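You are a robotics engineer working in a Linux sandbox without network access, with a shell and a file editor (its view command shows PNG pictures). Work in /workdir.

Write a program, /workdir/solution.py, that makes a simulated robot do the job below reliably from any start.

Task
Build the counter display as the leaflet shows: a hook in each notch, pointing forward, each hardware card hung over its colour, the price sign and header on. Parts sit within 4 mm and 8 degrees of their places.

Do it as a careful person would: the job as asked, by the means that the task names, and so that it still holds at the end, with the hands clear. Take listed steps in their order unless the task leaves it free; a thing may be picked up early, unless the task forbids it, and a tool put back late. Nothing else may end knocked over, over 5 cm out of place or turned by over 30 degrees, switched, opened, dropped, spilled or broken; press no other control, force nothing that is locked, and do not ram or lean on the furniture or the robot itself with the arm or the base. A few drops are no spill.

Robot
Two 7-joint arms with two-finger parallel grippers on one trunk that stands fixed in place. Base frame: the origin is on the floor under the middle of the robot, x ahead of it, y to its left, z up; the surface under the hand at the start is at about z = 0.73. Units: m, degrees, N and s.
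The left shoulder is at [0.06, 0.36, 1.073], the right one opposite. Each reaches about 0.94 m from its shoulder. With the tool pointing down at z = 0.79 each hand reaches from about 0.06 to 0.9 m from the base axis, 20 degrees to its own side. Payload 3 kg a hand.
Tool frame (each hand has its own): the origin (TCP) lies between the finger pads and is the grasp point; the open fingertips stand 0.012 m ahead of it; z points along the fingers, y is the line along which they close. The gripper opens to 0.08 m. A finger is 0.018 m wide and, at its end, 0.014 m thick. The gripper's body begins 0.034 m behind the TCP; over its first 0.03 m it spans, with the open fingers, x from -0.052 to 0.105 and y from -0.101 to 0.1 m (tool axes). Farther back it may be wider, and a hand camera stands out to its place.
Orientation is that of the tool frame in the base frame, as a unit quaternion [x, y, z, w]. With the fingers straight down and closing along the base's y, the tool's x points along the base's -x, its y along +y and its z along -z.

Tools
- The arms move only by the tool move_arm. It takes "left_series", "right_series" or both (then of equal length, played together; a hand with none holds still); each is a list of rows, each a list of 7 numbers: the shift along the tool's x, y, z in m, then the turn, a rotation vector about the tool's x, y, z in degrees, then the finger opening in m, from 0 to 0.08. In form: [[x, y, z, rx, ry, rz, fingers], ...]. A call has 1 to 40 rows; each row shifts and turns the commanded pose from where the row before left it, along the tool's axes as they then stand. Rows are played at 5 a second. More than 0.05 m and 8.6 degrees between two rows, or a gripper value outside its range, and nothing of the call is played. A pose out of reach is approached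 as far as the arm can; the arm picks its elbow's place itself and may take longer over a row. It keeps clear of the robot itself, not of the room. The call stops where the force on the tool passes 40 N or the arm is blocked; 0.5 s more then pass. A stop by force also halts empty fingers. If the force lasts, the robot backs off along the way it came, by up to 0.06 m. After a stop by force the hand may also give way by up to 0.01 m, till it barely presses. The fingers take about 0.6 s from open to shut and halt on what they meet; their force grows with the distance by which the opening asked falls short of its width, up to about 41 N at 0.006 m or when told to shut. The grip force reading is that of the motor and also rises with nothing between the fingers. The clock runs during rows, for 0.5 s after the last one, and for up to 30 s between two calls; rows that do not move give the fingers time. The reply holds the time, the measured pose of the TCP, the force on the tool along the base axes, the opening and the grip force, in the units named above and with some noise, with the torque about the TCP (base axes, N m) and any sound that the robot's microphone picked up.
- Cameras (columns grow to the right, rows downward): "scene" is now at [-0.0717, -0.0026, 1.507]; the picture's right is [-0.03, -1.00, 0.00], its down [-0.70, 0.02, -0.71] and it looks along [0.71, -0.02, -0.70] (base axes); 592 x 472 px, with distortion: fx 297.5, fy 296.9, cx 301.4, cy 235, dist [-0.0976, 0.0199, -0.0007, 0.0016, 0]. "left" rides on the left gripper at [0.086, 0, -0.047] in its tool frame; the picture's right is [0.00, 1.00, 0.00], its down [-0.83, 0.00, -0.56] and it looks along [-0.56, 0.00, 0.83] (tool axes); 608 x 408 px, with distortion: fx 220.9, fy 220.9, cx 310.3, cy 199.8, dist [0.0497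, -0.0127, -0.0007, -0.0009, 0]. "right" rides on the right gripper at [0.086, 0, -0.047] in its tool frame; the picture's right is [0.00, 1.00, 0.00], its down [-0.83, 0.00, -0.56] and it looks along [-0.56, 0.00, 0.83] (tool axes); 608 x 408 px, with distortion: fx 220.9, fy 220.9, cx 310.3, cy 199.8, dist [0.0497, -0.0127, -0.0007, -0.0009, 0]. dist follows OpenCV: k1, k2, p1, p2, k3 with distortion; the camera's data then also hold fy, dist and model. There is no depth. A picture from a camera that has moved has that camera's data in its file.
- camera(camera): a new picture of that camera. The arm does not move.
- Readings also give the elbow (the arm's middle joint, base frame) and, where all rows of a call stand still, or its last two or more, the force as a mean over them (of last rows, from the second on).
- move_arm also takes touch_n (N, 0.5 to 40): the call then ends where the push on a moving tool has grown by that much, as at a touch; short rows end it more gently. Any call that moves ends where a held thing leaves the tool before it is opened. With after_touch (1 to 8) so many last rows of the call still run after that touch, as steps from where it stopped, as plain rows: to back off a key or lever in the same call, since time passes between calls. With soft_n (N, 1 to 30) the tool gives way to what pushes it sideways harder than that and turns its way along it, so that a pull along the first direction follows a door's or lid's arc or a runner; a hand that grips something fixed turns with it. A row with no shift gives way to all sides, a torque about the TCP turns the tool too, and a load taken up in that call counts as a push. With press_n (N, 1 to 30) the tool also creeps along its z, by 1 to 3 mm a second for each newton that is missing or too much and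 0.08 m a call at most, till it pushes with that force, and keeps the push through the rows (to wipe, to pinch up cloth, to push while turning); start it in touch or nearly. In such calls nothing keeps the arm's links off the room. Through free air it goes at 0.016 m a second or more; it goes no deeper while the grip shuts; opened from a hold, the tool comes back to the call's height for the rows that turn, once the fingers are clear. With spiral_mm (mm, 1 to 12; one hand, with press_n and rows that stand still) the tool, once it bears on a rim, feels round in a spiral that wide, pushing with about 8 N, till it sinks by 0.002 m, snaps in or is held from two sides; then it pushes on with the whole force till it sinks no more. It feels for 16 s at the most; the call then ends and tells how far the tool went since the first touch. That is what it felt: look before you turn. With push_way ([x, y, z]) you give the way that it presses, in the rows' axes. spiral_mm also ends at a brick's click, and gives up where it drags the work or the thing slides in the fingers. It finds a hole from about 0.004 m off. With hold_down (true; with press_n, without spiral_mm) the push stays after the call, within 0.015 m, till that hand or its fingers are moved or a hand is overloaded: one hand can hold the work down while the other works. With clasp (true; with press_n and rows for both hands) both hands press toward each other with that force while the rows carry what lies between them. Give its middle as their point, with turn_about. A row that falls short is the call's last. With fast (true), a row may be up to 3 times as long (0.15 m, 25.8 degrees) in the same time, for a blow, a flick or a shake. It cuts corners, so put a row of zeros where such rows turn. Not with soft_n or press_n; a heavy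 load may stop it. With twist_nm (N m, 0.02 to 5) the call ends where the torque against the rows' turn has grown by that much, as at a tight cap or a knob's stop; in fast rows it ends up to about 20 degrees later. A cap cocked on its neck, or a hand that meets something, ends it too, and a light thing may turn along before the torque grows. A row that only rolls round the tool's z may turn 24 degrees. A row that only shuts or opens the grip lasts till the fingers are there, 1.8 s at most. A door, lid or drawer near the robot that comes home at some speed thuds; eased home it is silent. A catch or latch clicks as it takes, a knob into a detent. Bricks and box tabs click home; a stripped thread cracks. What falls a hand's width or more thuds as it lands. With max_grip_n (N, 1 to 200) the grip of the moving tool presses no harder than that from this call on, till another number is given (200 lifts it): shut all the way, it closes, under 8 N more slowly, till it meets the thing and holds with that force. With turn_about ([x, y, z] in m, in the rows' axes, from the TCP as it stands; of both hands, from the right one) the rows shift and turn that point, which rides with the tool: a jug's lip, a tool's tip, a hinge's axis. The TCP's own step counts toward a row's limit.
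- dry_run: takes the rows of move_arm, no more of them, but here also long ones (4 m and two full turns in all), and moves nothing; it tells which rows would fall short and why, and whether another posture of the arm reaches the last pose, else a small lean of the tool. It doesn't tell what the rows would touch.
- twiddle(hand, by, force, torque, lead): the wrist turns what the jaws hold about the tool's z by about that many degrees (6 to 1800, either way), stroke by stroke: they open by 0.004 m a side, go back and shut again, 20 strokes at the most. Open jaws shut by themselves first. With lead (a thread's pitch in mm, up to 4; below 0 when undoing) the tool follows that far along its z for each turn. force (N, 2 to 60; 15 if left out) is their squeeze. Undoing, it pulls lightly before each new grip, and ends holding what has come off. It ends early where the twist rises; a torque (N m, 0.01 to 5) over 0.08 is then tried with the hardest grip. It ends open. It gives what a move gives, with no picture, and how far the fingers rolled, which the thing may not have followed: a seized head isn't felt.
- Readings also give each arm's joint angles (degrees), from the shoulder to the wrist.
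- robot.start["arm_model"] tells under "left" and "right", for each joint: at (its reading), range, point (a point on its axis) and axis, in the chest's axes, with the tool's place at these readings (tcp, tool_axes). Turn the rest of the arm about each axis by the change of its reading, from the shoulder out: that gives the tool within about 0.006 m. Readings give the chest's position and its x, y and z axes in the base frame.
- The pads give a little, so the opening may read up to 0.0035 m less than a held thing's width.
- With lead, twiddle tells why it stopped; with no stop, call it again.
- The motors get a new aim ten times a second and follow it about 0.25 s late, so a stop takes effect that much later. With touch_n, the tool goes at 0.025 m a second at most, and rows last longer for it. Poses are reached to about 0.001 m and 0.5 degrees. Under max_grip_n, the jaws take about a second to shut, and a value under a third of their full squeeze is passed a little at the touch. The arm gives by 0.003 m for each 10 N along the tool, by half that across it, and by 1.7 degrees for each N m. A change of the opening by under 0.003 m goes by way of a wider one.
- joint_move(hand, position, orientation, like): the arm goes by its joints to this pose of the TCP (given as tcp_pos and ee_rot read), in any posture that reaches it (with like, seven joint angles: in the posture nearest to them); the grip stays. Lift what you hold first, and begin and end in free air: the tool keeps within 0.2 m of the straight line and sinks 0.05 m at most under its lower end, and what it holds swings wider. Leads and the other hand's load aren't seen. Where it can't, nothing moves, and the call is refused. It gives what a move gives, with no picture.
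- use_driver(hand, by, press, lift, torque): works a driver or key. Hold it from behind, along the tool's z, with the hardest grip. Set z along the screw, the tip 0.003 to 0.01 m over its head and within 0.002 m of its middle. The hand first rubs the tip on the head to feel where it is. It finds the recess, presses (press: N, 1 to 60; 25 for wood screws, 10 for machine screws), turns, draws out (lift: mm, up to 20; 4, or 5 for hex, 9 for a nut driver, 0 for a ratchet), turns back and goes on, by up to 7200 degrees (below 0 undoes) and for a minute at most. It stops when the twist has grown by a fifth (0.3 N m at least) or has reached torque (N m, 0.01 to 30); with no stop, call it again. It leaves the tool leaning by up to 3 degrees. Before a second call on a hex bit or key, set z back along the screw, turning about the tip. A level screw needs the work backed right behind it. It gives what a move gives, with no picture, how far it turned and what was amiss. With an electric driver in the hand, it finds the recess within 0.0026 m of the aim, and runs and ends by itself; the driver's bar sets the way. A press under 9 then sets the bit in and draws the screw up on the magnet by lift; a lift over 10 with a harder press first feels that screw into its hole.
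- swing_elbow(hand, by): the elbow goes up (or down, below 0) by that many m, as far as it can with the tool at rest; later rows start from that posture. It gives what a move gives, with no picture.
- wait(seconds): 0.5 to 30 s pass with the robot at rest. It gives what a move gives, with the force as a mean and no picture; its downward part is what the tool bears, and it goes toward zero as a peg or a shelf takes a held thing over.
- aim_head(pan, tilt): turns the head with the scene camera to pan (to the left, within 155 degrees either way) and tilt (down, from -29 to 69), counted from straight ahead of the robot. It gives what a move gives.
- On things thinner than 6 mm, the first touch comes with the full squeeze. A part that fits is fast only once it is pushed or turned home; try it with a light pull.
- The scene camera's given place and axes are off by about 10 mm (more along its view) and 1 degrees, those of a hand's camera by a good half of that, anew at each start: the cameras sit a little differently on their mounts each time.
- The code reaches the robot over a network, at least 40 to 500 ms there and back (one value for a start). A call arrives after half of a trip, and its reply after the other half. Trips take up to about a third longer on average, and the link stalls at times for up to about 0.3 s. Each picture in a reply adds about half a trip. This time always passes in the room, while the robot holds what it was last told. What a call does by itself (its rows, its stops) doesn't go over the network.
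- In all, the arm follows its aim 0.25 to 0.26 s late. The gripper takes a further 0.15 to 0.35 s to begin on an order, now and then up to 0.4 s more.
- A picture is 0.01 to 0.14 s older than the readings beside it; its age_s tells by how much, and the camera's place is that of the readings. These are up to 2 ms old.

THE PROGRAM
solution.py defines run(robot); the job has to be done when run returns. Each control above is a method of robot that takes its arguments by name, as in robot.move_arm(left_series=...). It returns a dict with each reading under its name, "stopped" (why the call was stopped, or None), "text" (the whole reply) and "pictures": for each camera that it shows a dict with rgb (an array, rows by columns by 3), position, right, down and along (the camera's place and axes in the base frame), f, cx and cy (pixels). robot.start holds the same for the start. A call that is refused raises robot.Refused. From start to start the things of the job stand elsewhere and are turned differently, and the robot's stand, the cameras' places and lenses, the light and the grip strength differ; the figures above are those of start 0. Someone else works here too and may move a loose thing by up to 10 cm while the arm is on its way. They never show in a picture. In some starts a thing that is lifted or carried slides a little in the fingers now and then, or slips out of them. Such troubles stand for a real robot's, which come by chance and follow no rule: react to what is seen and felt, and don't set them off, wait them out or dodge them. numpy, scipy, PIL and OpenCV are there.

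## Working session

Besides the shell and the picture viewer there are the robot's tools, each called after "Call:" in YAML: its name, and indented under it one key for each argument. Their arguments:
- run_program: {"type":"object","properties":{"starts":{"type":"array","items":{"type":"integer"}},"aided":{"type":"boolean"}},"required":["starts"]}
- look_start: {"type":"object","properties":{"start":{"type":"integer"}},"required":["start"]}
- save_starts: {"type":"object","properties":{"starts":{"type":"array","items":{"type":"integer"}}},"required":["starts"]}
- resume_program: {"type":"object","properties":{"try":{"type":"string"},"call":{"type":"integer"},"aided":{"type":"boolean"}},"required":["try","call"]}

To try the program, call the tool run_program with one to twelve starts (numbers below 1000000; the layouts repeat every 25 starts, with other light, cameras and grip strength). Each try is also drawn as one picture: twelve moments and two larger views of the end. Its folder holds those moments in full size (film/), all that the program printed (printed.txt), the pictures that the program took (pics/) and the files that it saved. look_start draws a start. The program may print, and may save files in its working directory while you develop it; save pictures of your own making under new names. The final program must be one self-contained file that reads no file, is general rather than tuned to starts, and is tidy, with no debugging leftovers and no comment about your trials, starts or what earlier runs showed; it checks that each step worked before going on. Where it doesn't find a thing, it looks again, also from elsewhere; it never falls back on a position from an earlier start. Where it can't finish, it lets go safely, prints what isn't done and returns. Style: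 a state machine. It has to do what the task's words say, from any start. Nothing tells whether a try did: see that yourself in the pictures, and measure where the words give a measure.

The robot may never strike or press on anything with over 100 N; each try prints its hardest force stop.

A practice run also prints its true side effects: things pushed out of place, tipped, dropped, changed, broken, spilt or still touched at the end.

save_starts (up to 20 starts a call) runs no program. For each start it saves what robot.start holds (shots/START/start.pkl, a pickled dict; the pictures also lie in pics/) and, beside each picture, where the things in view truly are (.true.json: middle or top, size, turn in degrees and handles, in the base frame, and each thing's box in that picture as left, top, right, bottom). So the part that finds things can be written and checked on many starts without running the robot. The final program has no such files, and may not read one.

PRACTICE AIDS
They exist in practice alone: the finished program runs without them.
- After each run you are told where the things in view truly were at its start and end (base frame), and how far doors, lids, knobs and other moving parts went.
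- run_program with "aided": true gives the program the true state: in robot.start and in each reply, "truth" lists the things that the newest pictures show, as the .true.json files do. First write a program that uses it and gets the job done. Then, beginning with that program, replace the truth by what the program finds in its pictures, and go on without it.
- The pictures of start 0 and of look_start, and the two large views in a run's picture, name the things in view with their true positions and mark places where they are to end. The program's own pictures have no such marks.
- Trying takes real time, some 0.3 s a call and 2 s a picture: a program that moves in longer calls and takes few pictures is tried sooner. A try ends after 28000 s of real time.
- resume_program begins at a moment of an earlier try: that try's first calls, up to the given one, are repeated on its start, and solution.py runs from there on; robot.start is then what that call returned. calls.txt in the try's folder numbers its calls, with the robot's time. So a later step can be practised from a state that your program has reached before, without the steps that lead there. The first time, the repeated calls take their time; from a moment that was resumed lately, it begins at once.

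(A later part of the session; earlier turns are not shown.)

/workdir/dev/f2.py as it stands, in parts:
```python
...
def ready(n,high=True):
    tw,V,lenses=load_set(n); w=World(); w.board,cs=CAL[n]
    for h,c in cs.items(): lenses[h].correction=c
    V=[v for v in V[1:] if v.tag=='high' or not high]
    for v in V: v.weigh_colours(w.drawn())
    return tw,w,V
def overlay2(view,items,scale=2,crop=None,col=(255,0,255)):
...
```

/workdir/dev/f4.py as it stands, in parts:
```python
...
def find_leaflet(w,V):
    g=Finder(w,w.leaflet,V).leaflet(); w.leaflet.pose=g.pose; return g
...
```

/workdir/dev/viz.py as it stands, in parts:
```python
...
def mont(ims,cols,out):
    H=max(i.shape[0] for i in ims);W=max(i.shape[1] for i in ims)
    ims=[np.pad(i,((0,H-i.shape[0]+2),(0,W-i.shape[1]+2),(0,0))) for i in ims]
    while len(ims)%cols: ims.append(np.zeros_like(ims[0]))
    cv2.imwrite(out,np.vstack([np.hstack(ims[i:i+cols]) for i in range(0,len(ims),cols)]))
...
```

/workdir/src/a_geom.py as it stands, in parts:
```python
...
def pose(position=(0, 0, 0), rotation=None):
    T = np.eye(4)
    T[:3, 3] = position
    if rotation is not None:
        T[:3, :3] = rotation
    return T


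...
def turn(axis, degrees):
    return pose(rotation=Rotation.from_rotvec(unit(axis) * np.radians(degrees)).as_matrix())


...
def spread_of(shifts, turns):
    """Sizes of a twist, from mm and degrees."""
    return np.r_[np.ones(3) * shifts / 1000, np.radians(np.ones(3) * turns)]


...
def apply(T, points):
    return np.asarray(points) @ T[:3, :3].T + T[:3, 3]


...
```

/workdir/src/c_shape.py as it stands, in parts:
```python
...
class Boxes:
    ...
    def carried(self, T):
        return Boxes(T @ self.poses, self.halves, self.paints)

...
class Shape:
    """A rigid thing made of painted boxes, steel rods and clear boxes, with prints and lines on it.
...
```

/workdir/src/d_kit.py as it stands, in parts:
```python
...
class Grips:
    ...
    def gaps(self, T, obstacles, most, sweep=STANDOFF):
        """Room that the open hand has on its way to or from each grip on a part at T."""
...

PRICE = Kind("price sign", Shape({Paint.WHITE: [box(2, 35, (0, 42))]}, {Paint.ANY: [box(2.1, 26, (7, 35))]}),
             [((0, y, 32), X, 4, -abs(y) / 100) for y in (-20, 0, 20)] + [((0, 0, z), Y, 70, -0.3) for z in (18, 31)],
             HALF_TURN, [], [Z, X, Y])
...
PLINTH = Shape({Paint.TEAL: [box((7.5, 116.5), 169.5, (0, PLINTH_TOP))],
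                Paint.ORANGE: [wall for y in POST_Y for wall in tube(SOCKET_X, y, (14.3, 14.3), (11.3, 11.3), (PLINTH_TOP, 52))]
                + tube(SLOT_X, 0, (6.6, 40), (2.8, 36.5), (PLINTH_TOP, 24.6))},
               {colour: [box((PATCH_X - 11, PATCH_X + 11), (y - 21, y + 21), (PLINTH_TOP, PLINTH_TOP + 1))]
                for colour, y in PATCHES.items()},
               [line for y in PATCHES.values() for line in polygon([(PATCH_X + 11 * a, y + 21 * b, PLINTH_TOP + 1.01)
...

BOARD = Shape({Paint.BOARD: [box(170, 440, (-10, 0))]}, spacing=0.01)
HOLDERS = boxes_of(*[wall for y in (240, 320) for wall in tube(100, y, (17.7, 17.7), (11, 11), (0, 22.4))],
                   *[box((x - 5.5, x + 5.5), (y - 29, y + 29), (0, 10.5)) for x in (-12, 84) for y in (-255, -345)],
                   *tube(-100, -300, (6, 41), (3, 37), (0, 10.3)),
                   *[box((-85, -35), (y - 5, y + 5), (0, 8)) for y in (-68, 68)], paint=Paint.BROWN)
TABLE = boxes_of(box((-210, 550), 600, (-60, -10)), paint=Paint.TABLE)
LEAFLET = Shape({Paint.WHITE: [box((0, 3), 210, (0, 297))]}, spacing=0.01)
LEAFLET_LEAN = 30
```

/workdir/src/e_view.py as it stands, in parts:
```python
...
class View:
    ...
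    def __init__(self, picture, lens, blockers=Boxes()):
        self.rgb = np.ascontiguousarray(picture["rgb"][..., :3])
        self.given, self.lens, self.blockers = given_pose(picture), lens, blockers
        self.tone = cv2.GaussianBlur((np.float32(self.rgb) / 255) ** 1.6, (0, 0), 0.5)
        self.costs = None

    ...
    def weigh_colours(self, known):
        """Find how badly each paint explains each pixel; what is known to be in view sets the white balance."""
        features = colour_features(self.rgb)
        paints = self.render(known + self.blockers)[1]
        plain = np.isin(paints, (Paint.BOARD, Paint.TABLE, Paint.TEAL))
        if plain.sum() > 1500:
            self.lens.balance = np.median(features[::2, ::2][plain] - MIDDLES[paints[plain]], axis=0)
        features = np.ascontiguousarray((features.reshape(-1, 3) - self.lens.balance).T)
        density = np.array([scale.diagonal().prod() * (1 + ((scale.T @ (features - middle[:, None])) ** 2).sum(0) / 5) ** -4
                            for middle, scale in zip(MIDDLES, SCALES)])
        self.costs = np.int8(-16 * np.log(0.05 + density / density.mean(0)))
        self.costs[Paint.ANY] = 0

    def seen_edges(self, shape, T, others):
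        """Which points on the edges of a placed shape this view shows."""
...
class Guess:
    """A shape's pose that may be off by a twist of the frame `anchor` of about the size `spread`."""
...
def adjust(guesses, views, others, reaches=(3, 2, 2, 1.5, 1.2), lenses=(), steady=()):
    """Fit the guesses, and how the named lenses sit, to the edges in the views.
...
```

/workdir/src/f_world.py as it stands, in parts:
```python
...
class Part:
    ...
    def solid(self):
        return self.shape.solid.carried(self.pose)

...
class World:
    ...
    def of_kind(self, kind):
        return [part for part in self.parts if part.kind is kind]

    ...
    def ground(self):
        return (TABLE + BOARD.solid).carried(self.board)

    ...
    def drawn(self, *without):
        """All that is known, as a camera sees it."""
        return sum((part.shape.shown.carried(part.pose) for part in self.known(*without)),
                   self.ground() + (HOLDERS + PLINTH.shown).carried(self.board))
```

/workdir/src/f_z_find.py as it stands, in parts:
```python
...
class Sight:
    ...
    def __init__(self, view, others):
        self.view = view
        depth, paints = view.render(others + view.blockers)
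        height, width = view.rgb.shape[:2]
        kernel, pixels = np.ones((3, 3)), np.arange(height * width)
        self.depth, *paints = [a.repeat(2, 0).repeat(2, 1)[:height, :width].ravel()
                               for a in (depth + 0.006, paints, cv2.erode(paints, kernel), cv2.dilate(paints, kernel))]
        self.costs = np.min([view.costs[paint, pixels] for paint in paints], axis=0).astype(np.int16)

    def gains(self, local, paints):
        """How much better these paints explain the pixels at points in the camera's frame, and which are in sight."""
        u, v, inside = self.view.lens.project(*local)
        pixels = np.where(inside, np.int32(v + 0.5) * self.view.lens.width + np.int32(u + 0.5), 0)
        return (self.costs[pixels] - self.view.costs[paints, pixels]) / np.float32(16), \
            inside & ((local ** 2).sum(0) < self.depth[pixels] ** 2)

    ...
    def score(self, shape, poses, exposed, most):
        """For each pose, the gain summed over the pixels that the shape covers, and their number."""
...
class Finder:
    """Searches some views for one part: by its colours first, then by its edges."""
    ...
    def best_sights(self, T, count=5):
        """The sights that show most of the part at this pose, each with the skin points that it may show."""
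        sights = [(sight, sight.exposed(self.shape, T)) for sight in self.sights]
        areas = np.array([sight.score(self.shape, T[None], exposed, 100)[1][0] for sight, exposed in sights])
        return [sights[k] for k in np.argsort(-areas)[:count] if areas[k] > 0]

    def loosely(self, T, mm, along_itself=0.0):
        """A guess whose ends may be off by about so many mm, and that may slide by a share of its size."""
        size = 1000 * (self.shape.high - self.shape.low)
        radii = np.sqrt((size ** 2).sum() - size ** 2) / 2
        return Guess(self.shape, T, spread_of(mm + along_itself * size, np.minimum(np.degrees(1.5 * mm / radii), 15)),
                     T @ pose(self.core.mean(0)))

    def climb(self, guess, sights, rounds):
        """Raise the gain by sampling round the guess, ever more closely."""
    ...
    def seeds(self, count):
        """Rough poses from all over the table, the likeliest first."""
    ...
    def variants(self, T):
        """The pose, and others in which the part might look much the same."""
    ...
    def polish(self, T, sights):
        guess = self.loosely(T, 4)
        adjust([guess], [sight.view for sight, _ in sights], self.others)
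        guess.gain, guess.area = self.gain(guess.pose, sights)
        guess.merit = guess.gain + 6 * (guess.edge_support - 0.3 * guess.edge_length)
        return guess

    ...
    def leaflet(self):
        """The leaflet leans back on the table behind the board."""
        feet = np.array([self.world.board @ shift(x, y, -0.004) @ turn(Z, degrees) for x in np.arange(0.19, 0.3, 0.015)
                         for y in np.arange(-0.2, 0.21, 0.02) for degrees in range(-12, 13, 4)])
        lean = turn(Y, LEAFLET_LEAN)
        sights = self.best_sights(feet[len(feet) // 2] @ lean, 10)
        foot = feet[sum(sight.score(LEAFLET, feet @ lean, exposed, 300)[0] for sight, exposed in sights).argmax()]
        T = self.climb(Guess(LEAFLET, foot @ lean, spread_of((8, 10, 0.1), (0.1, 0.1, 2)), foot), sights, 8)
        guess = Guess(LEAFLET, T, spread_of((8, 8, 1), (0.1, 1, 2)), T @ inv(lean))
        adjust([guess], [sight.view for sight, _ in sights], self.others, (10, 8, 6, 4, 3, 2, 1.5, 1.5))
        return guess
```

View /workdir/v/a.png

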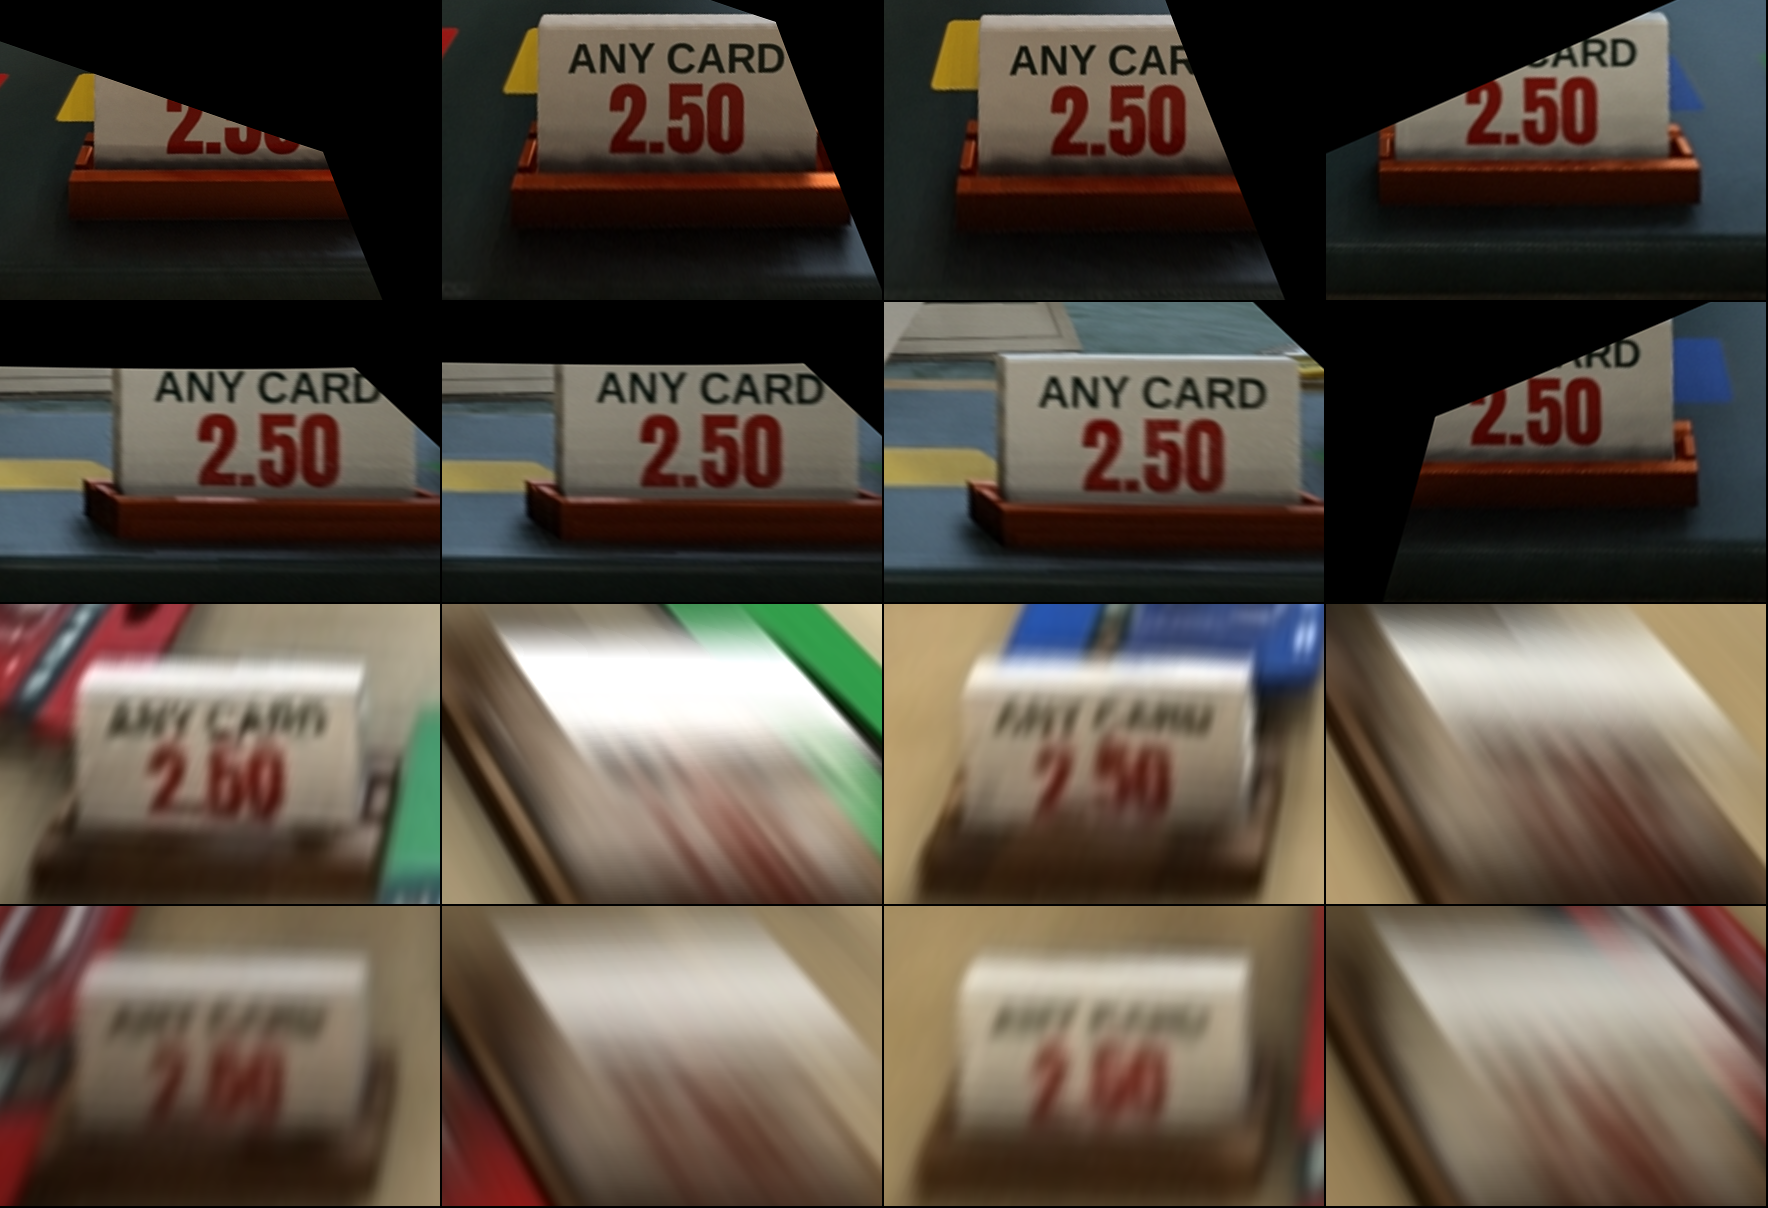

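```bash
cd /workdir && export OMP_NUM_THREADS=1 && python - <<'EOF'
import re
s=open('src/d_kit.py').read()
s=s.replace("""{Paint.ANY: [box(2.1, 26, (7, 35))]}),""","""
                                 {Paint.ANY: [box(2.1, 28, (29, 37)), box(2.1, 17, (8, 26))]}),""").replace("(0, 42))]}, \n","(0, 42))]},\n")
s=s.replace("BOARD = Shape({Paint.BOARD: [box(170, 440, (-10, 0))]}, spacing=0.01)","BOARD = Shape({Paint.BOARD: [box(170, 440, (-10, 0))]}, {Paint.WHITE: [box((-165, -150), (320, 431), (0, 0.1))]}, spacing=0.01)")
s=s.replace("LEAFLET = Shape({Paint.WHITE: [box((0, 3), 210, (0, 297))]}, spacing=0.01)","STAND = [box((3, 45), 210, (25, 220)), box((45, 100), 210, (55, 140))]\nLEAFLET = Shape({Paint.WHITE: [box((0, 3), 210, (0, 297))]}, {Paint.WHITE: STAND}, clear=STAND, spacing=0.01)")
open('src/d_kit.py','w').write(s)
s=open('src/f_world.py').read()
s=s.replace("self.ground() + (HOLDERS + PLINTH.shown).carried(self.board))","(TABLE + BOARD.shown + HOLDERS + PLINTH.shown).carried(self.board))")
open('src/f_world.py','w').write(s)
s=open('src/e_view.py').read()
s=s.replace("        self.costs[Paint.ANY] = 0\n","        self.costs[Paint.ANY] = 0\n        self.least_costs = self.costs.min(0)\n").replace("self.costs = None","self.costs = self.least_costs = None")
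open('src/e_view.py','w').write(s)
s=open('src/f_z_find.py').read()
s=s.replace("""        self.costs = np.min([view.costs[paint, pixels] for paint in paints], axis=0).astype(np.int16)
""","""        self.costs = np.min([np.where(paint == Paint.ANY, view.least_costs + 12, view.costs[paint, pixels])
                             for paint in paints], axis=0).astype(np.int16)
""")
s=s.replace("0.3 * guess.edge_length)","0.1 * guess.edge_length)")
i=s.index("        foot = feet[sum")
s=s[:i]+'''        gains = sum(sight.score(LEAFLET, feet @ lean, exposed, 300)[0] for sight, exposed in sights).reshape(7, -1)
        guesses = [Guess(LEAFLET, foot @ lean, spread_of((10, 10, 1), (0.1, 0.5, 3)), foot)
                   for foot in feet.reshape(7, -1, 4, 4)[range(7), gains.argmax(1)]]
        for guess in guesses:
            adjust([guess], [sight.view for sight, _ in sights], self.others, (12, 10, 8, 6, 4, 3, 2, 1.5))
        return max(guesses, key=lambda guess: guess.edge_support)
'''
s=s.replace("""turn(Z, degrees) for x in np.arange(0.19, 0.3, 0.015)
                         for y in np.arange(-0.2, 0.21, 0.02) for degrees in range(-12, 13, 4)])""","""turn(Z, degrees) for degrees in range(-12, 13, 4)
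                         for x in np.arange(0.19, 0.3, 0.01) for y in np.arange(-0.2, 0.21, 0.015)])""")
open('src/f_z_find.py','w').write(s)
EOF
(python dev/f4.py 25 26 27 28 29 30 31 > /tmp/a.txt &  python dev/f4.py 33 35 36 38 41 44 46 48 > /tmp/b.txt; wait); cat /tmp/a.txt /tmp/b.txt
```

```text
25 leaflet 0.80
   crossbar     gain/area 3.32 area 18160 edge 0.79 doubt 0.44 up [-0.02 -0.   -1.  ] [ 0.1 -0.9 -2.6] 179deg 1.0+0.9s <<<
   header none 2
   price sign   gain/area 2.18 area  4914 edge 0.70 doubt 0.66 up [-0.05 -0.   -1.  ] [ 0.8 -1.1  2.7] 177deg 0.5+0.2s <<<
   hook none 6
26 leaflet 0.78
   post         gain/area 3.70 area 12722 edge 0.52 doubt 0.57 up [ 0. -0.  1.] [ 0.4 -1.4  2.4] 4deg 0.8+0.3s <<<
   price sign   gain/area 2.07 area  5130 edge 0.70 doubt 0.69 up [-0.02  0.   -1.  ] [-1.  -0.7  1.3] 179deg 0.4+0.2s <<<
   hook none 6
27 leaflet 0.80
   crossbar     gain/area 2.99 area 18277 edge 0.75 doubt 0.48 up [-0.02  0.04 -1.  ] [ 0.8 -0.  -3.6] 178deg 0.8+0.9s <<<
   price sign   gain/area 2.35 area  5087 edge 0.66 doubt 0.67 up [-0.05 -0.    1.  ] [ 1.  -1.   4.4] 3deg 0.4+0.2s <<<
   hook none 6
   hook none 6
28 leaflet 0.82
   crossbar     gain/area 3.58 area 14620 edge 0.54 doubt 0.45 up [ 0.33 -0.    0.94] [ 2.2 -1.   3.5] 0deg 0.9+0.9s <<<
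   price sign   gain/area 2.06 area  5045 edge 0.53 doubt 0.65 up [-0.05 -0.   -1.  ] [ 0.5 -1.   5.3] 177deg 0.5+0.2s <<<
   hook none 6
   hook none 6
   hook none 6
   hook none 6
29 leaflet 0.69
   price sign   gain/area 1.76 area  5165 edge 0.60 doubt 0.65 up [-0.06  0.   -1.  ] [-0.7  0.6  6.5] 176deg 0.4+0.2s <<<
   hook none 6
30 leaflet 0.75
   crossbar     gain/area 3.11 area 19026 edge 0.73 doubt 0.45 up [ 0. -0. -1.] [-0.4 -0.2 -2.8] 180deg 0.7+0.8s <<<
   price sign   gain/area 2.44 area  5187 edge 0.62 doubt 0.68 up [ 0.03  0.01 -1.  ] [-0.1 -1.2  0.7] 178deg 0.4+0.2s <<<
   hook none 6
   hook none 6
31 leaflet 0.72
   crossbar     gain/area 3.44 area 17850 edge 0.77 doubt 0.45 up [ 0.02  0.   -1.  ] [-0.4 -0.7 -3. ] 179deg 0.8+0.8s <<<
   price sign   gain/area 2.14 area  4877 edge 0.57 doubt 0.66 up [-0.05  0.   -1.  ] [-1.9 -0.3  4.5] 177deg 0.4+0.2s <<<
   blue card    gain/area 4.22 area  9896 edge 0.67 doubt 0.58 up [ 1.   -0.01  0.08] [-1.2 -0.4  2.4] 5deg 0.5+0.2s <<<
   hook none 6
33 leaflet 0.77
   price sign   gain/area 2.19 area  5022 edge 0.67 doubt 0.65 up [ 0.03  0.01 -1.  ] [1.4 0.4 1.9] 178deg 0.5+0.2s <<<
   hook         gain/area 2.77 area  2047 edge 0.51 doubt 1.01 up [-0.12  0.03  0.99] [-2.   0.7  3.9] 8deg 0.5+0.8s <<<
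   hook none 6
35 leaflet 0.78
   price sign   gain/area 2.19 area  5212 edge 0.68 doubt 0.63 up [ 0.05  0.   -1.  ] [-2.9  0.5  3.5] 177deg 0.4+0.2s <<<
   red card     gain/area 3.41 area 11953 edge 0.79 doubt 0.54 up [1.   0.01 0.  ] [-2.   0.2  2.8] 180deg 0.5+0.2s <<<
   hook none 6
36 leaflet 0.84
   price sign   gain/area 2.45 area  4771 edge 0.69 doubt 0.68 up [-0.06  0.   -1.  ] [-1.3  0.1  4. ] 177deg 0.4+0.2s <<<
   hook         gain/area 1.71 area  2517 edge 0.37 doubt 0.85 up [ 0.12  0.99 -0.1 ] [ 4.3  0.7 -1.9] 0deg 0.5+0.8s <<<
38 leaflet 0.78
   price sign   gain/area 2.03 area  5279 edge 0.55 doubt 0.67 up [ 0.03  0.02 -1.  ] [-1.   1.2  4. ] 178deg 0.5+0.2s <<<
   hook         gain/area 2.34 area  2857 edge 0.38 doubt 0.78 up [ 0.2   0.86 -0.46] [ 247.4 -354.9   38.2] 0deg 0.5+1.4s <<<
41 leaflet 0.79
   price sign   gain/area 2.58 area  5266 edge 0.53 doubt 0.72 up [ 0.04  0.03 -1.  ] [ 1.1 -1.8  2.3] 178deg 0.4+0.2s <<<
44 leaflet 0.81
   crossbar     gain/area 1.94 area 18935 edge 0.42 doubt 0.55 up [-0.91 -0.01  0.41] [10.9  1.3  6.7] 0deg 0.8+0.8s <<<
   post         gain/area 3.70 area 11355 edge 0.48 doubt 0.70 up [-0.  0.  1.] [0.6 0.2 5. ] 1deg 0.7+0.3s <<<
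   price sign   gain/area 1.82 area  4870 edge 0.58 doubt 0.67 up [-0.05  0.03 -1.  ] [0.1 0.6 6. ] 177deg 0.4+0.3s <<<
   hook         gain/area 2.79 area  2204 edge 0.56 doubt 0.92 up [-0.08  0.    1.  ] [-0.   1.4  3.9] 5deg 0.5+1.3s <<<
   hook none 6
   hook none 6
46 leaflet 0.70
   crossbar     gain/area 3.19 area 19174 edge 0.79 doubt 0.46 up [-0.    0.04 -1.  ] [ 0.8 -0.3 -4.1] 178deg 0.8+0.8s <<<
   price sign   gain/area 1.89 area  4651 edge 0.73 doubt 0.67 up [ 0.03  0.01 -1.  ] [ 2.3 -0.9  0. ] 178deg 0.4+0.2s <<<
48 leaflet 0.76
   price sign   gain/area 2.15 area  5103 edge 0.63 doubt 0.67 up [-0.05 -0.   -1.  ] [0.3 0.  2.7] 177deg 0.4+0.2s <<<
```

```bash
cd /workdir && export OMP_NUM_THREADS=1 && cat > dev/f6.py <<'EOF'
from f4 import *
ims=[]
for n in (25,46):
    tw,w,V=ready(n,False); p=w.parts[0]; F=Finder(w,p,V); T=tw.parts[0].pose; s=F.best_sights(T,6)
    for t in F.variants(T):
        g=F.polish(t,s); print(n,g.pose[2,:3].round(2),'gain %.0f area %.0f sup %.0f len %.0f merit %.0f'%(g.gain,g.area,g.edge_support,g.edge_length,g.merit))
    g=F.polish(T,s)
    for x,_ in s[:3]: ims.append(overlay2(x.view,[(p.shape,g.pose)],3,(600,800)))
mont(ims,3,'/workdir/v/a.png')
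EOF
python dev/f6.py
```

```text
25 [-0.01  0.    1.  ] gain 284158 area 72829 sup 5418 len 9555 merit 310931
25 [-0.01  0.   -1.  ] gain 281420 area 73518 sup 3680 len 7160 merit 299205
25 [-1.    0.01  0.04] gain 236959 area 80706 sup 1999 len 8336 merit 243953
25 [1.   0.   0.02] gain 261163 area 81228 sup 2261 len 7547 merit 270203
46 [0.   0.03 1.  ] gain 200881 area 56927 sup 4290 len 8086 merit 221771
46 [ 0.   -0.02 -1.  ] gain 192606 area 56712 sup 3281 len 5998 merit 208696
46 [-1.    0.01  0.02] gain 174918 area 62867 sup 1640 len 6331 merit 180957
46 [1.   0.01 0.02] gain 189646 area 64748 sup 1803 len 7214 merit 196134
```

View /workdir/v/a.png

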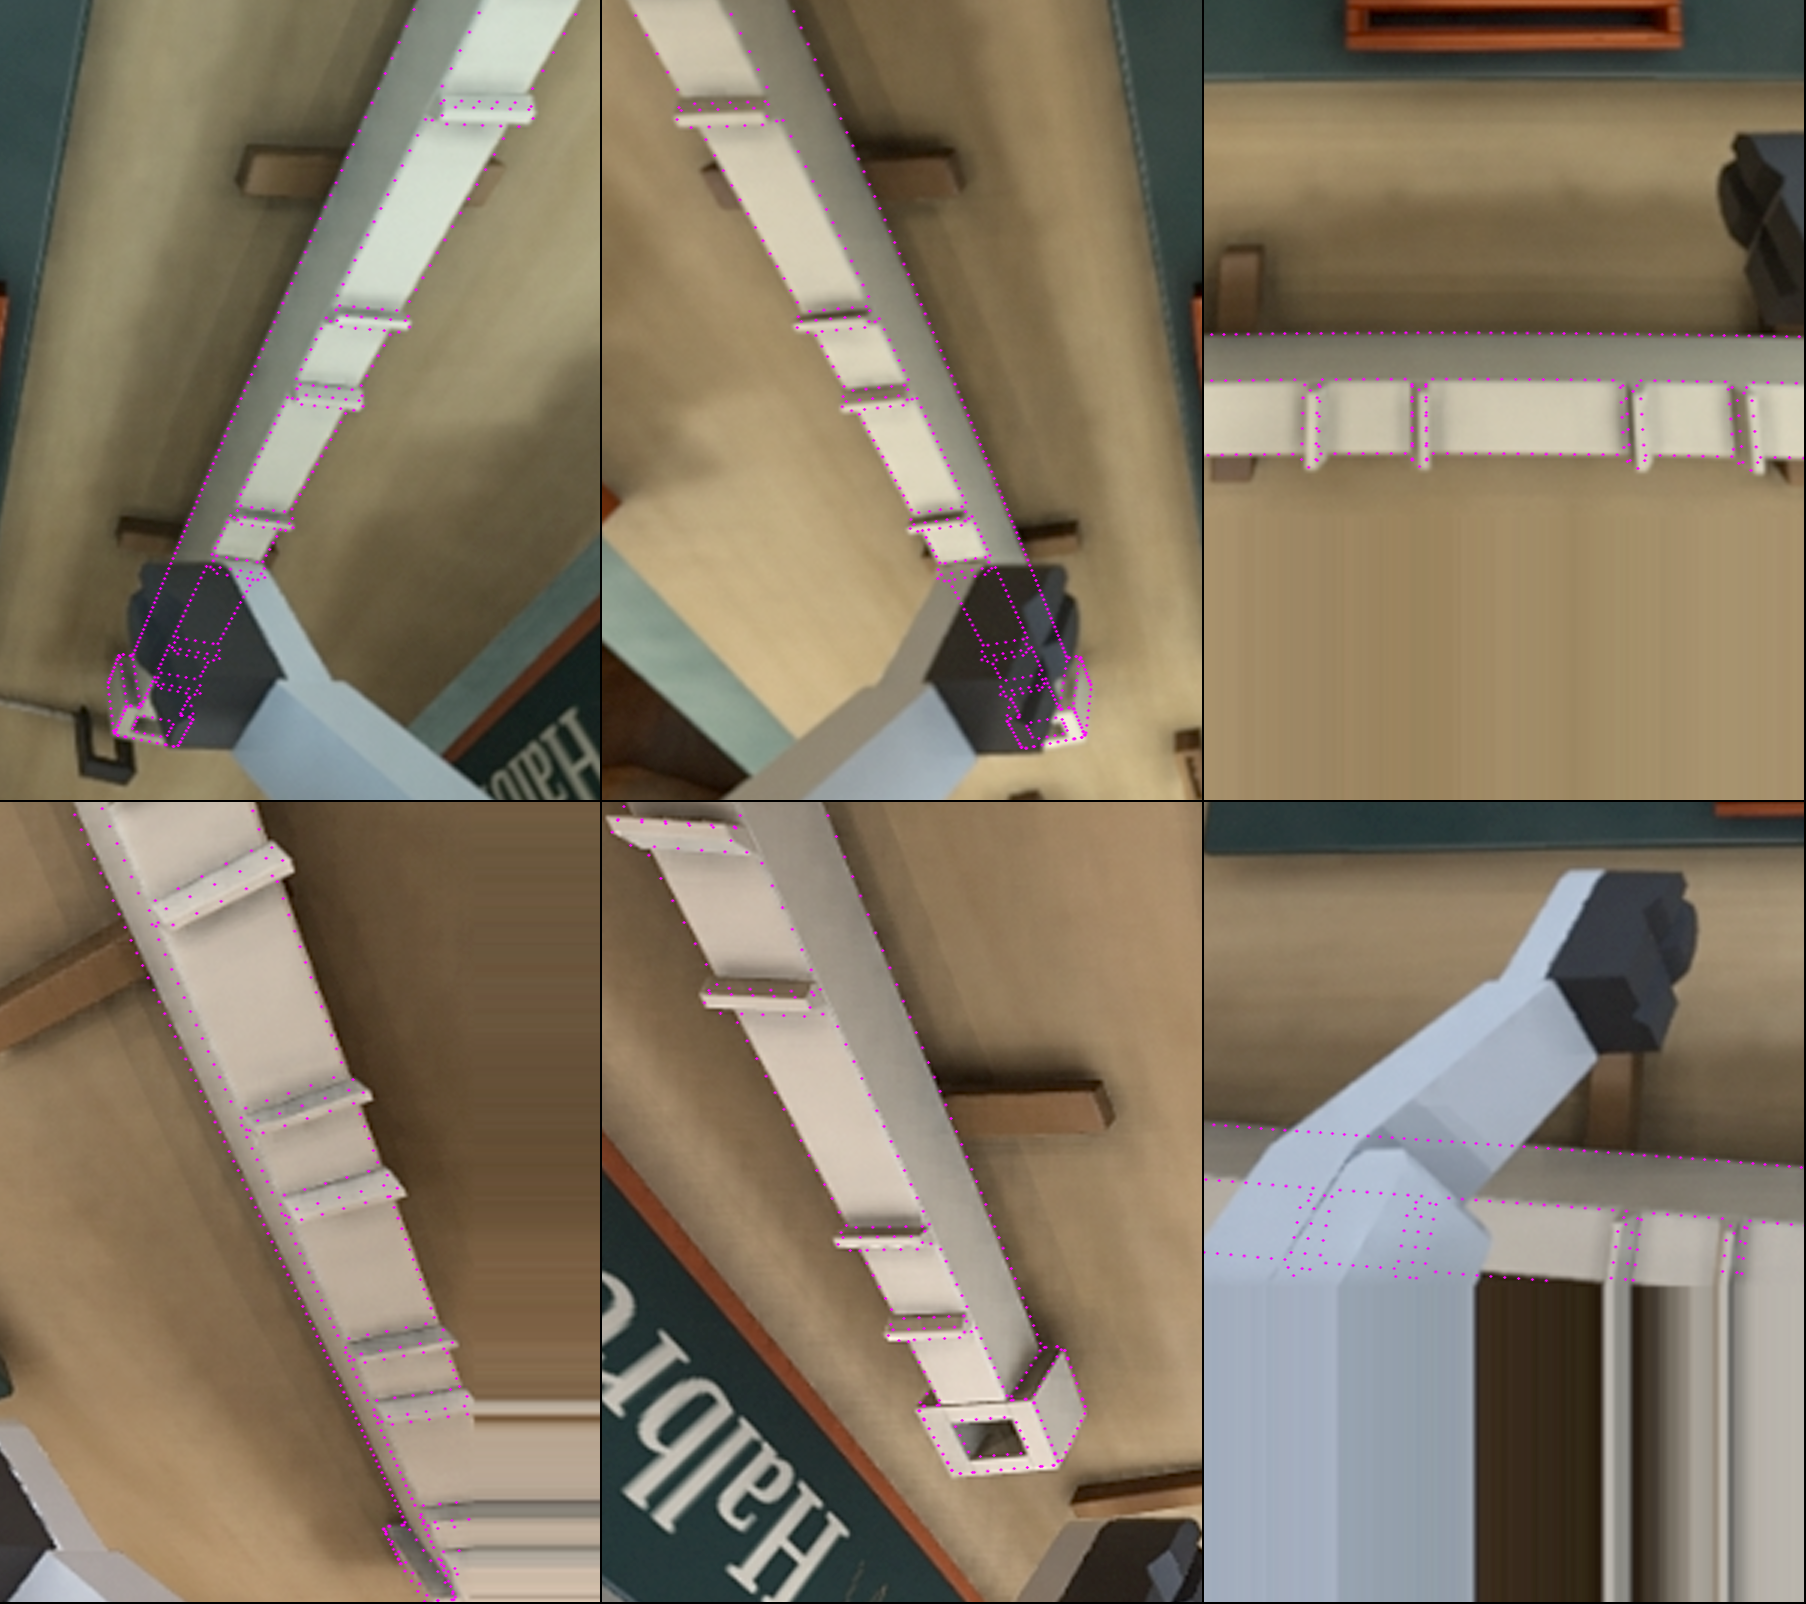

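```bash
cd /workdir && export OMP_NUM_THREADS=1 && cat > dev/f6.py <<'EOF'
from f4 import *
for n in (25,27,28,30,44):
    tw,w,V=ready(n); find_leaflet(w,V)
    for p,q in zip(w.parts,tw.parts):
        if p.kind is not HOOK: p.pose=Finder(w,p,V).polish(q.pose,Finder(w,p,V).best_sights(q.pose)).pose
    p=w.parts[-1]; F=Finder(w,p,V); seeds=F.seeds(10); loc=lambda T:(apply(inv(w.board)@T,F.core.mean(0))*1000).round().astype(int)
    print(n,'seeds',*[loc(T) for T in seeds])
    for q in tw.of_kind(HOOK):
        s=F.best_sights(q.pose); g=F.polish(q.pose,s); T=F.climb(F.loosely(q.pose,4,0.06),s,8)
        print('   true',loc(q.pose),'g/a %.2f edge %.2f len %.0f gap %.1f'%(g.gain/g.area,g.edge_support/g.edge_length,g.edge_length,1000*p.shape.solid.gaps(g.pose[None],F.obstacles,0.05)[0]),'climbed',loc(T),round(gap(T,q.pose)[1]),'gap %.1f'%(1000*p.shape.solid.gaps(T[None],F.obstacles,0.05)[0]))
EOF
python dev/f6.py
```

```text
25 seeds [168 305  10] [ 85 417  12] [-45 374   8] [-55 208  16] [  81 -148   19] [-182  262   -3] [ 76 156  13] [171 323  -7] [ -19 -416   -4] [252 -84  55]
   true [-56 207  14] g/a 2.55 edge 0.58 len 1091 gap 0.1 climbed [-56 206  13] 10 gap -2.2
   true [163 305  14] g/a 3.05 edge 0.59 len 868 gap -0.5 climbed [163 305  15] 11 gap -3.5
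   true [-43 374  14] g/a 3.03 edge 0.61 len 1170 gap -0.1 climbed [-43 374  13] 6 gap -2.4
   true [ 82 419  14] g/a 2.99 edge 0.56 len 846 gap -0.8 climbed [ 84 419  13] 13 gap -2.9
27 seeds [180 385   7] [ 46 268   6] [-149  321    6] [-78 398  16] [ 88 144  11] [  84 -161   13] [112  14   1] [ 244 -200   54] [120 -11   3] [ 31 160  -1]
   true [ 43 269  14] g/a 3.01 edge 0.61 len 1157 gap 0.1 climbed [ 44 269  13] 5 gap -1.5
   true [-149  320   14] g/a 2.40 edge 0.58 len 1419 gap 0.7 climbed [-148  320   14] 1 gap -0.3
   true [185 389  22] g/a -0.43 edge 0.25 len 771 gap 7.6 climbed [182 388   5] 9 gap -6.9
   true [-76 401  14] g/a 2.20 edge 0.66 len 1236 gap 0.7 climbed [-76 401  13] 7 gap -1.7
28 seeds [ 45 301  14] [135 512   7] [-31 513   2] [ 92 159  19] [  78 -153   10] [243 -93  59] [ -76 -293   -6] [ 242 -121   52] [ 61 299  -5] [ 85 134   2]
   true [ 44 299  14] g/a 3.37 edge 0.64 len 1075 gap 0.2 climbed [ 45 298  14] 1 gap 0.0
   true [-32 514   4] g/a 0.77 edge 0.62 len 825 gap 0.8 climbed [-30 520  -1] 31 gap -23.5
   true [132 512   4] g/a 1.38 edge 0.66 len 849 gap -0.0 climbed [133 512   3] 19 gap -16.6
   true [-191  224   -2] g/a -4.12 edge 0.15 len 1243 gap -0.1 climbed [-153  259  -42] 36 gap -34.6
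30 seeds [176 331   4] [ 39 438  15] [-65 377  10] [-73  71   7] [-64 146  10] [ 91 144  20] [167 327  29] [180 356  -5] [-68  47   2] [-197  207   -4]
   true [-170  224   -2] g/a -3.74 edge 0.15 len 1183 gap -9.6 climbed [-129  246  -33] 47 gap -36.4
   true [-67 375  13] g/a 2.47 edge 0.59 len 1213 gap 0.3 climbed [-66 376  14] 8 gap -1.0
   true [ 38 438  13] g/a 2.92 edge 0.65 len 1100 gap 0.9 climbed [ 38 438  14] 2 gap 0.1
   true [178 338  22] g/a 0.59 edge 0.24 len 890 gap 6.7 climbed [175 337   8] 23 gap -5.1
44 seeds [ 23 425  17] [174 335  14] [ 23 278  12] [-105  278   13] [185 345  -7] [ 85 160  14] [18  7 10] [ 17 -21   7] [  78 -148   12] [237 -73  57]
   true [-104  277   13] g/a 2.88 edge 0.62 len 1138 gap -0.4 climbed [-104  278   14] 1 gap -0.6
   true [172 336   7] g/a 2.28 edge 0.48 len 867 gap -4.7 climbed [176 338  11] 30 gap -17.9
   true [ 23 278  13] g/a 2.88 edge 0.56 len 1093 gap 0.4 climbed [ 23 279  15] 2 gap 0.6
   true [ 21 424  13] g/a 2.97 edge 0.57 len 1054 gap -0.1 climbed [ 23 426  14] 3 gap -0.4
```

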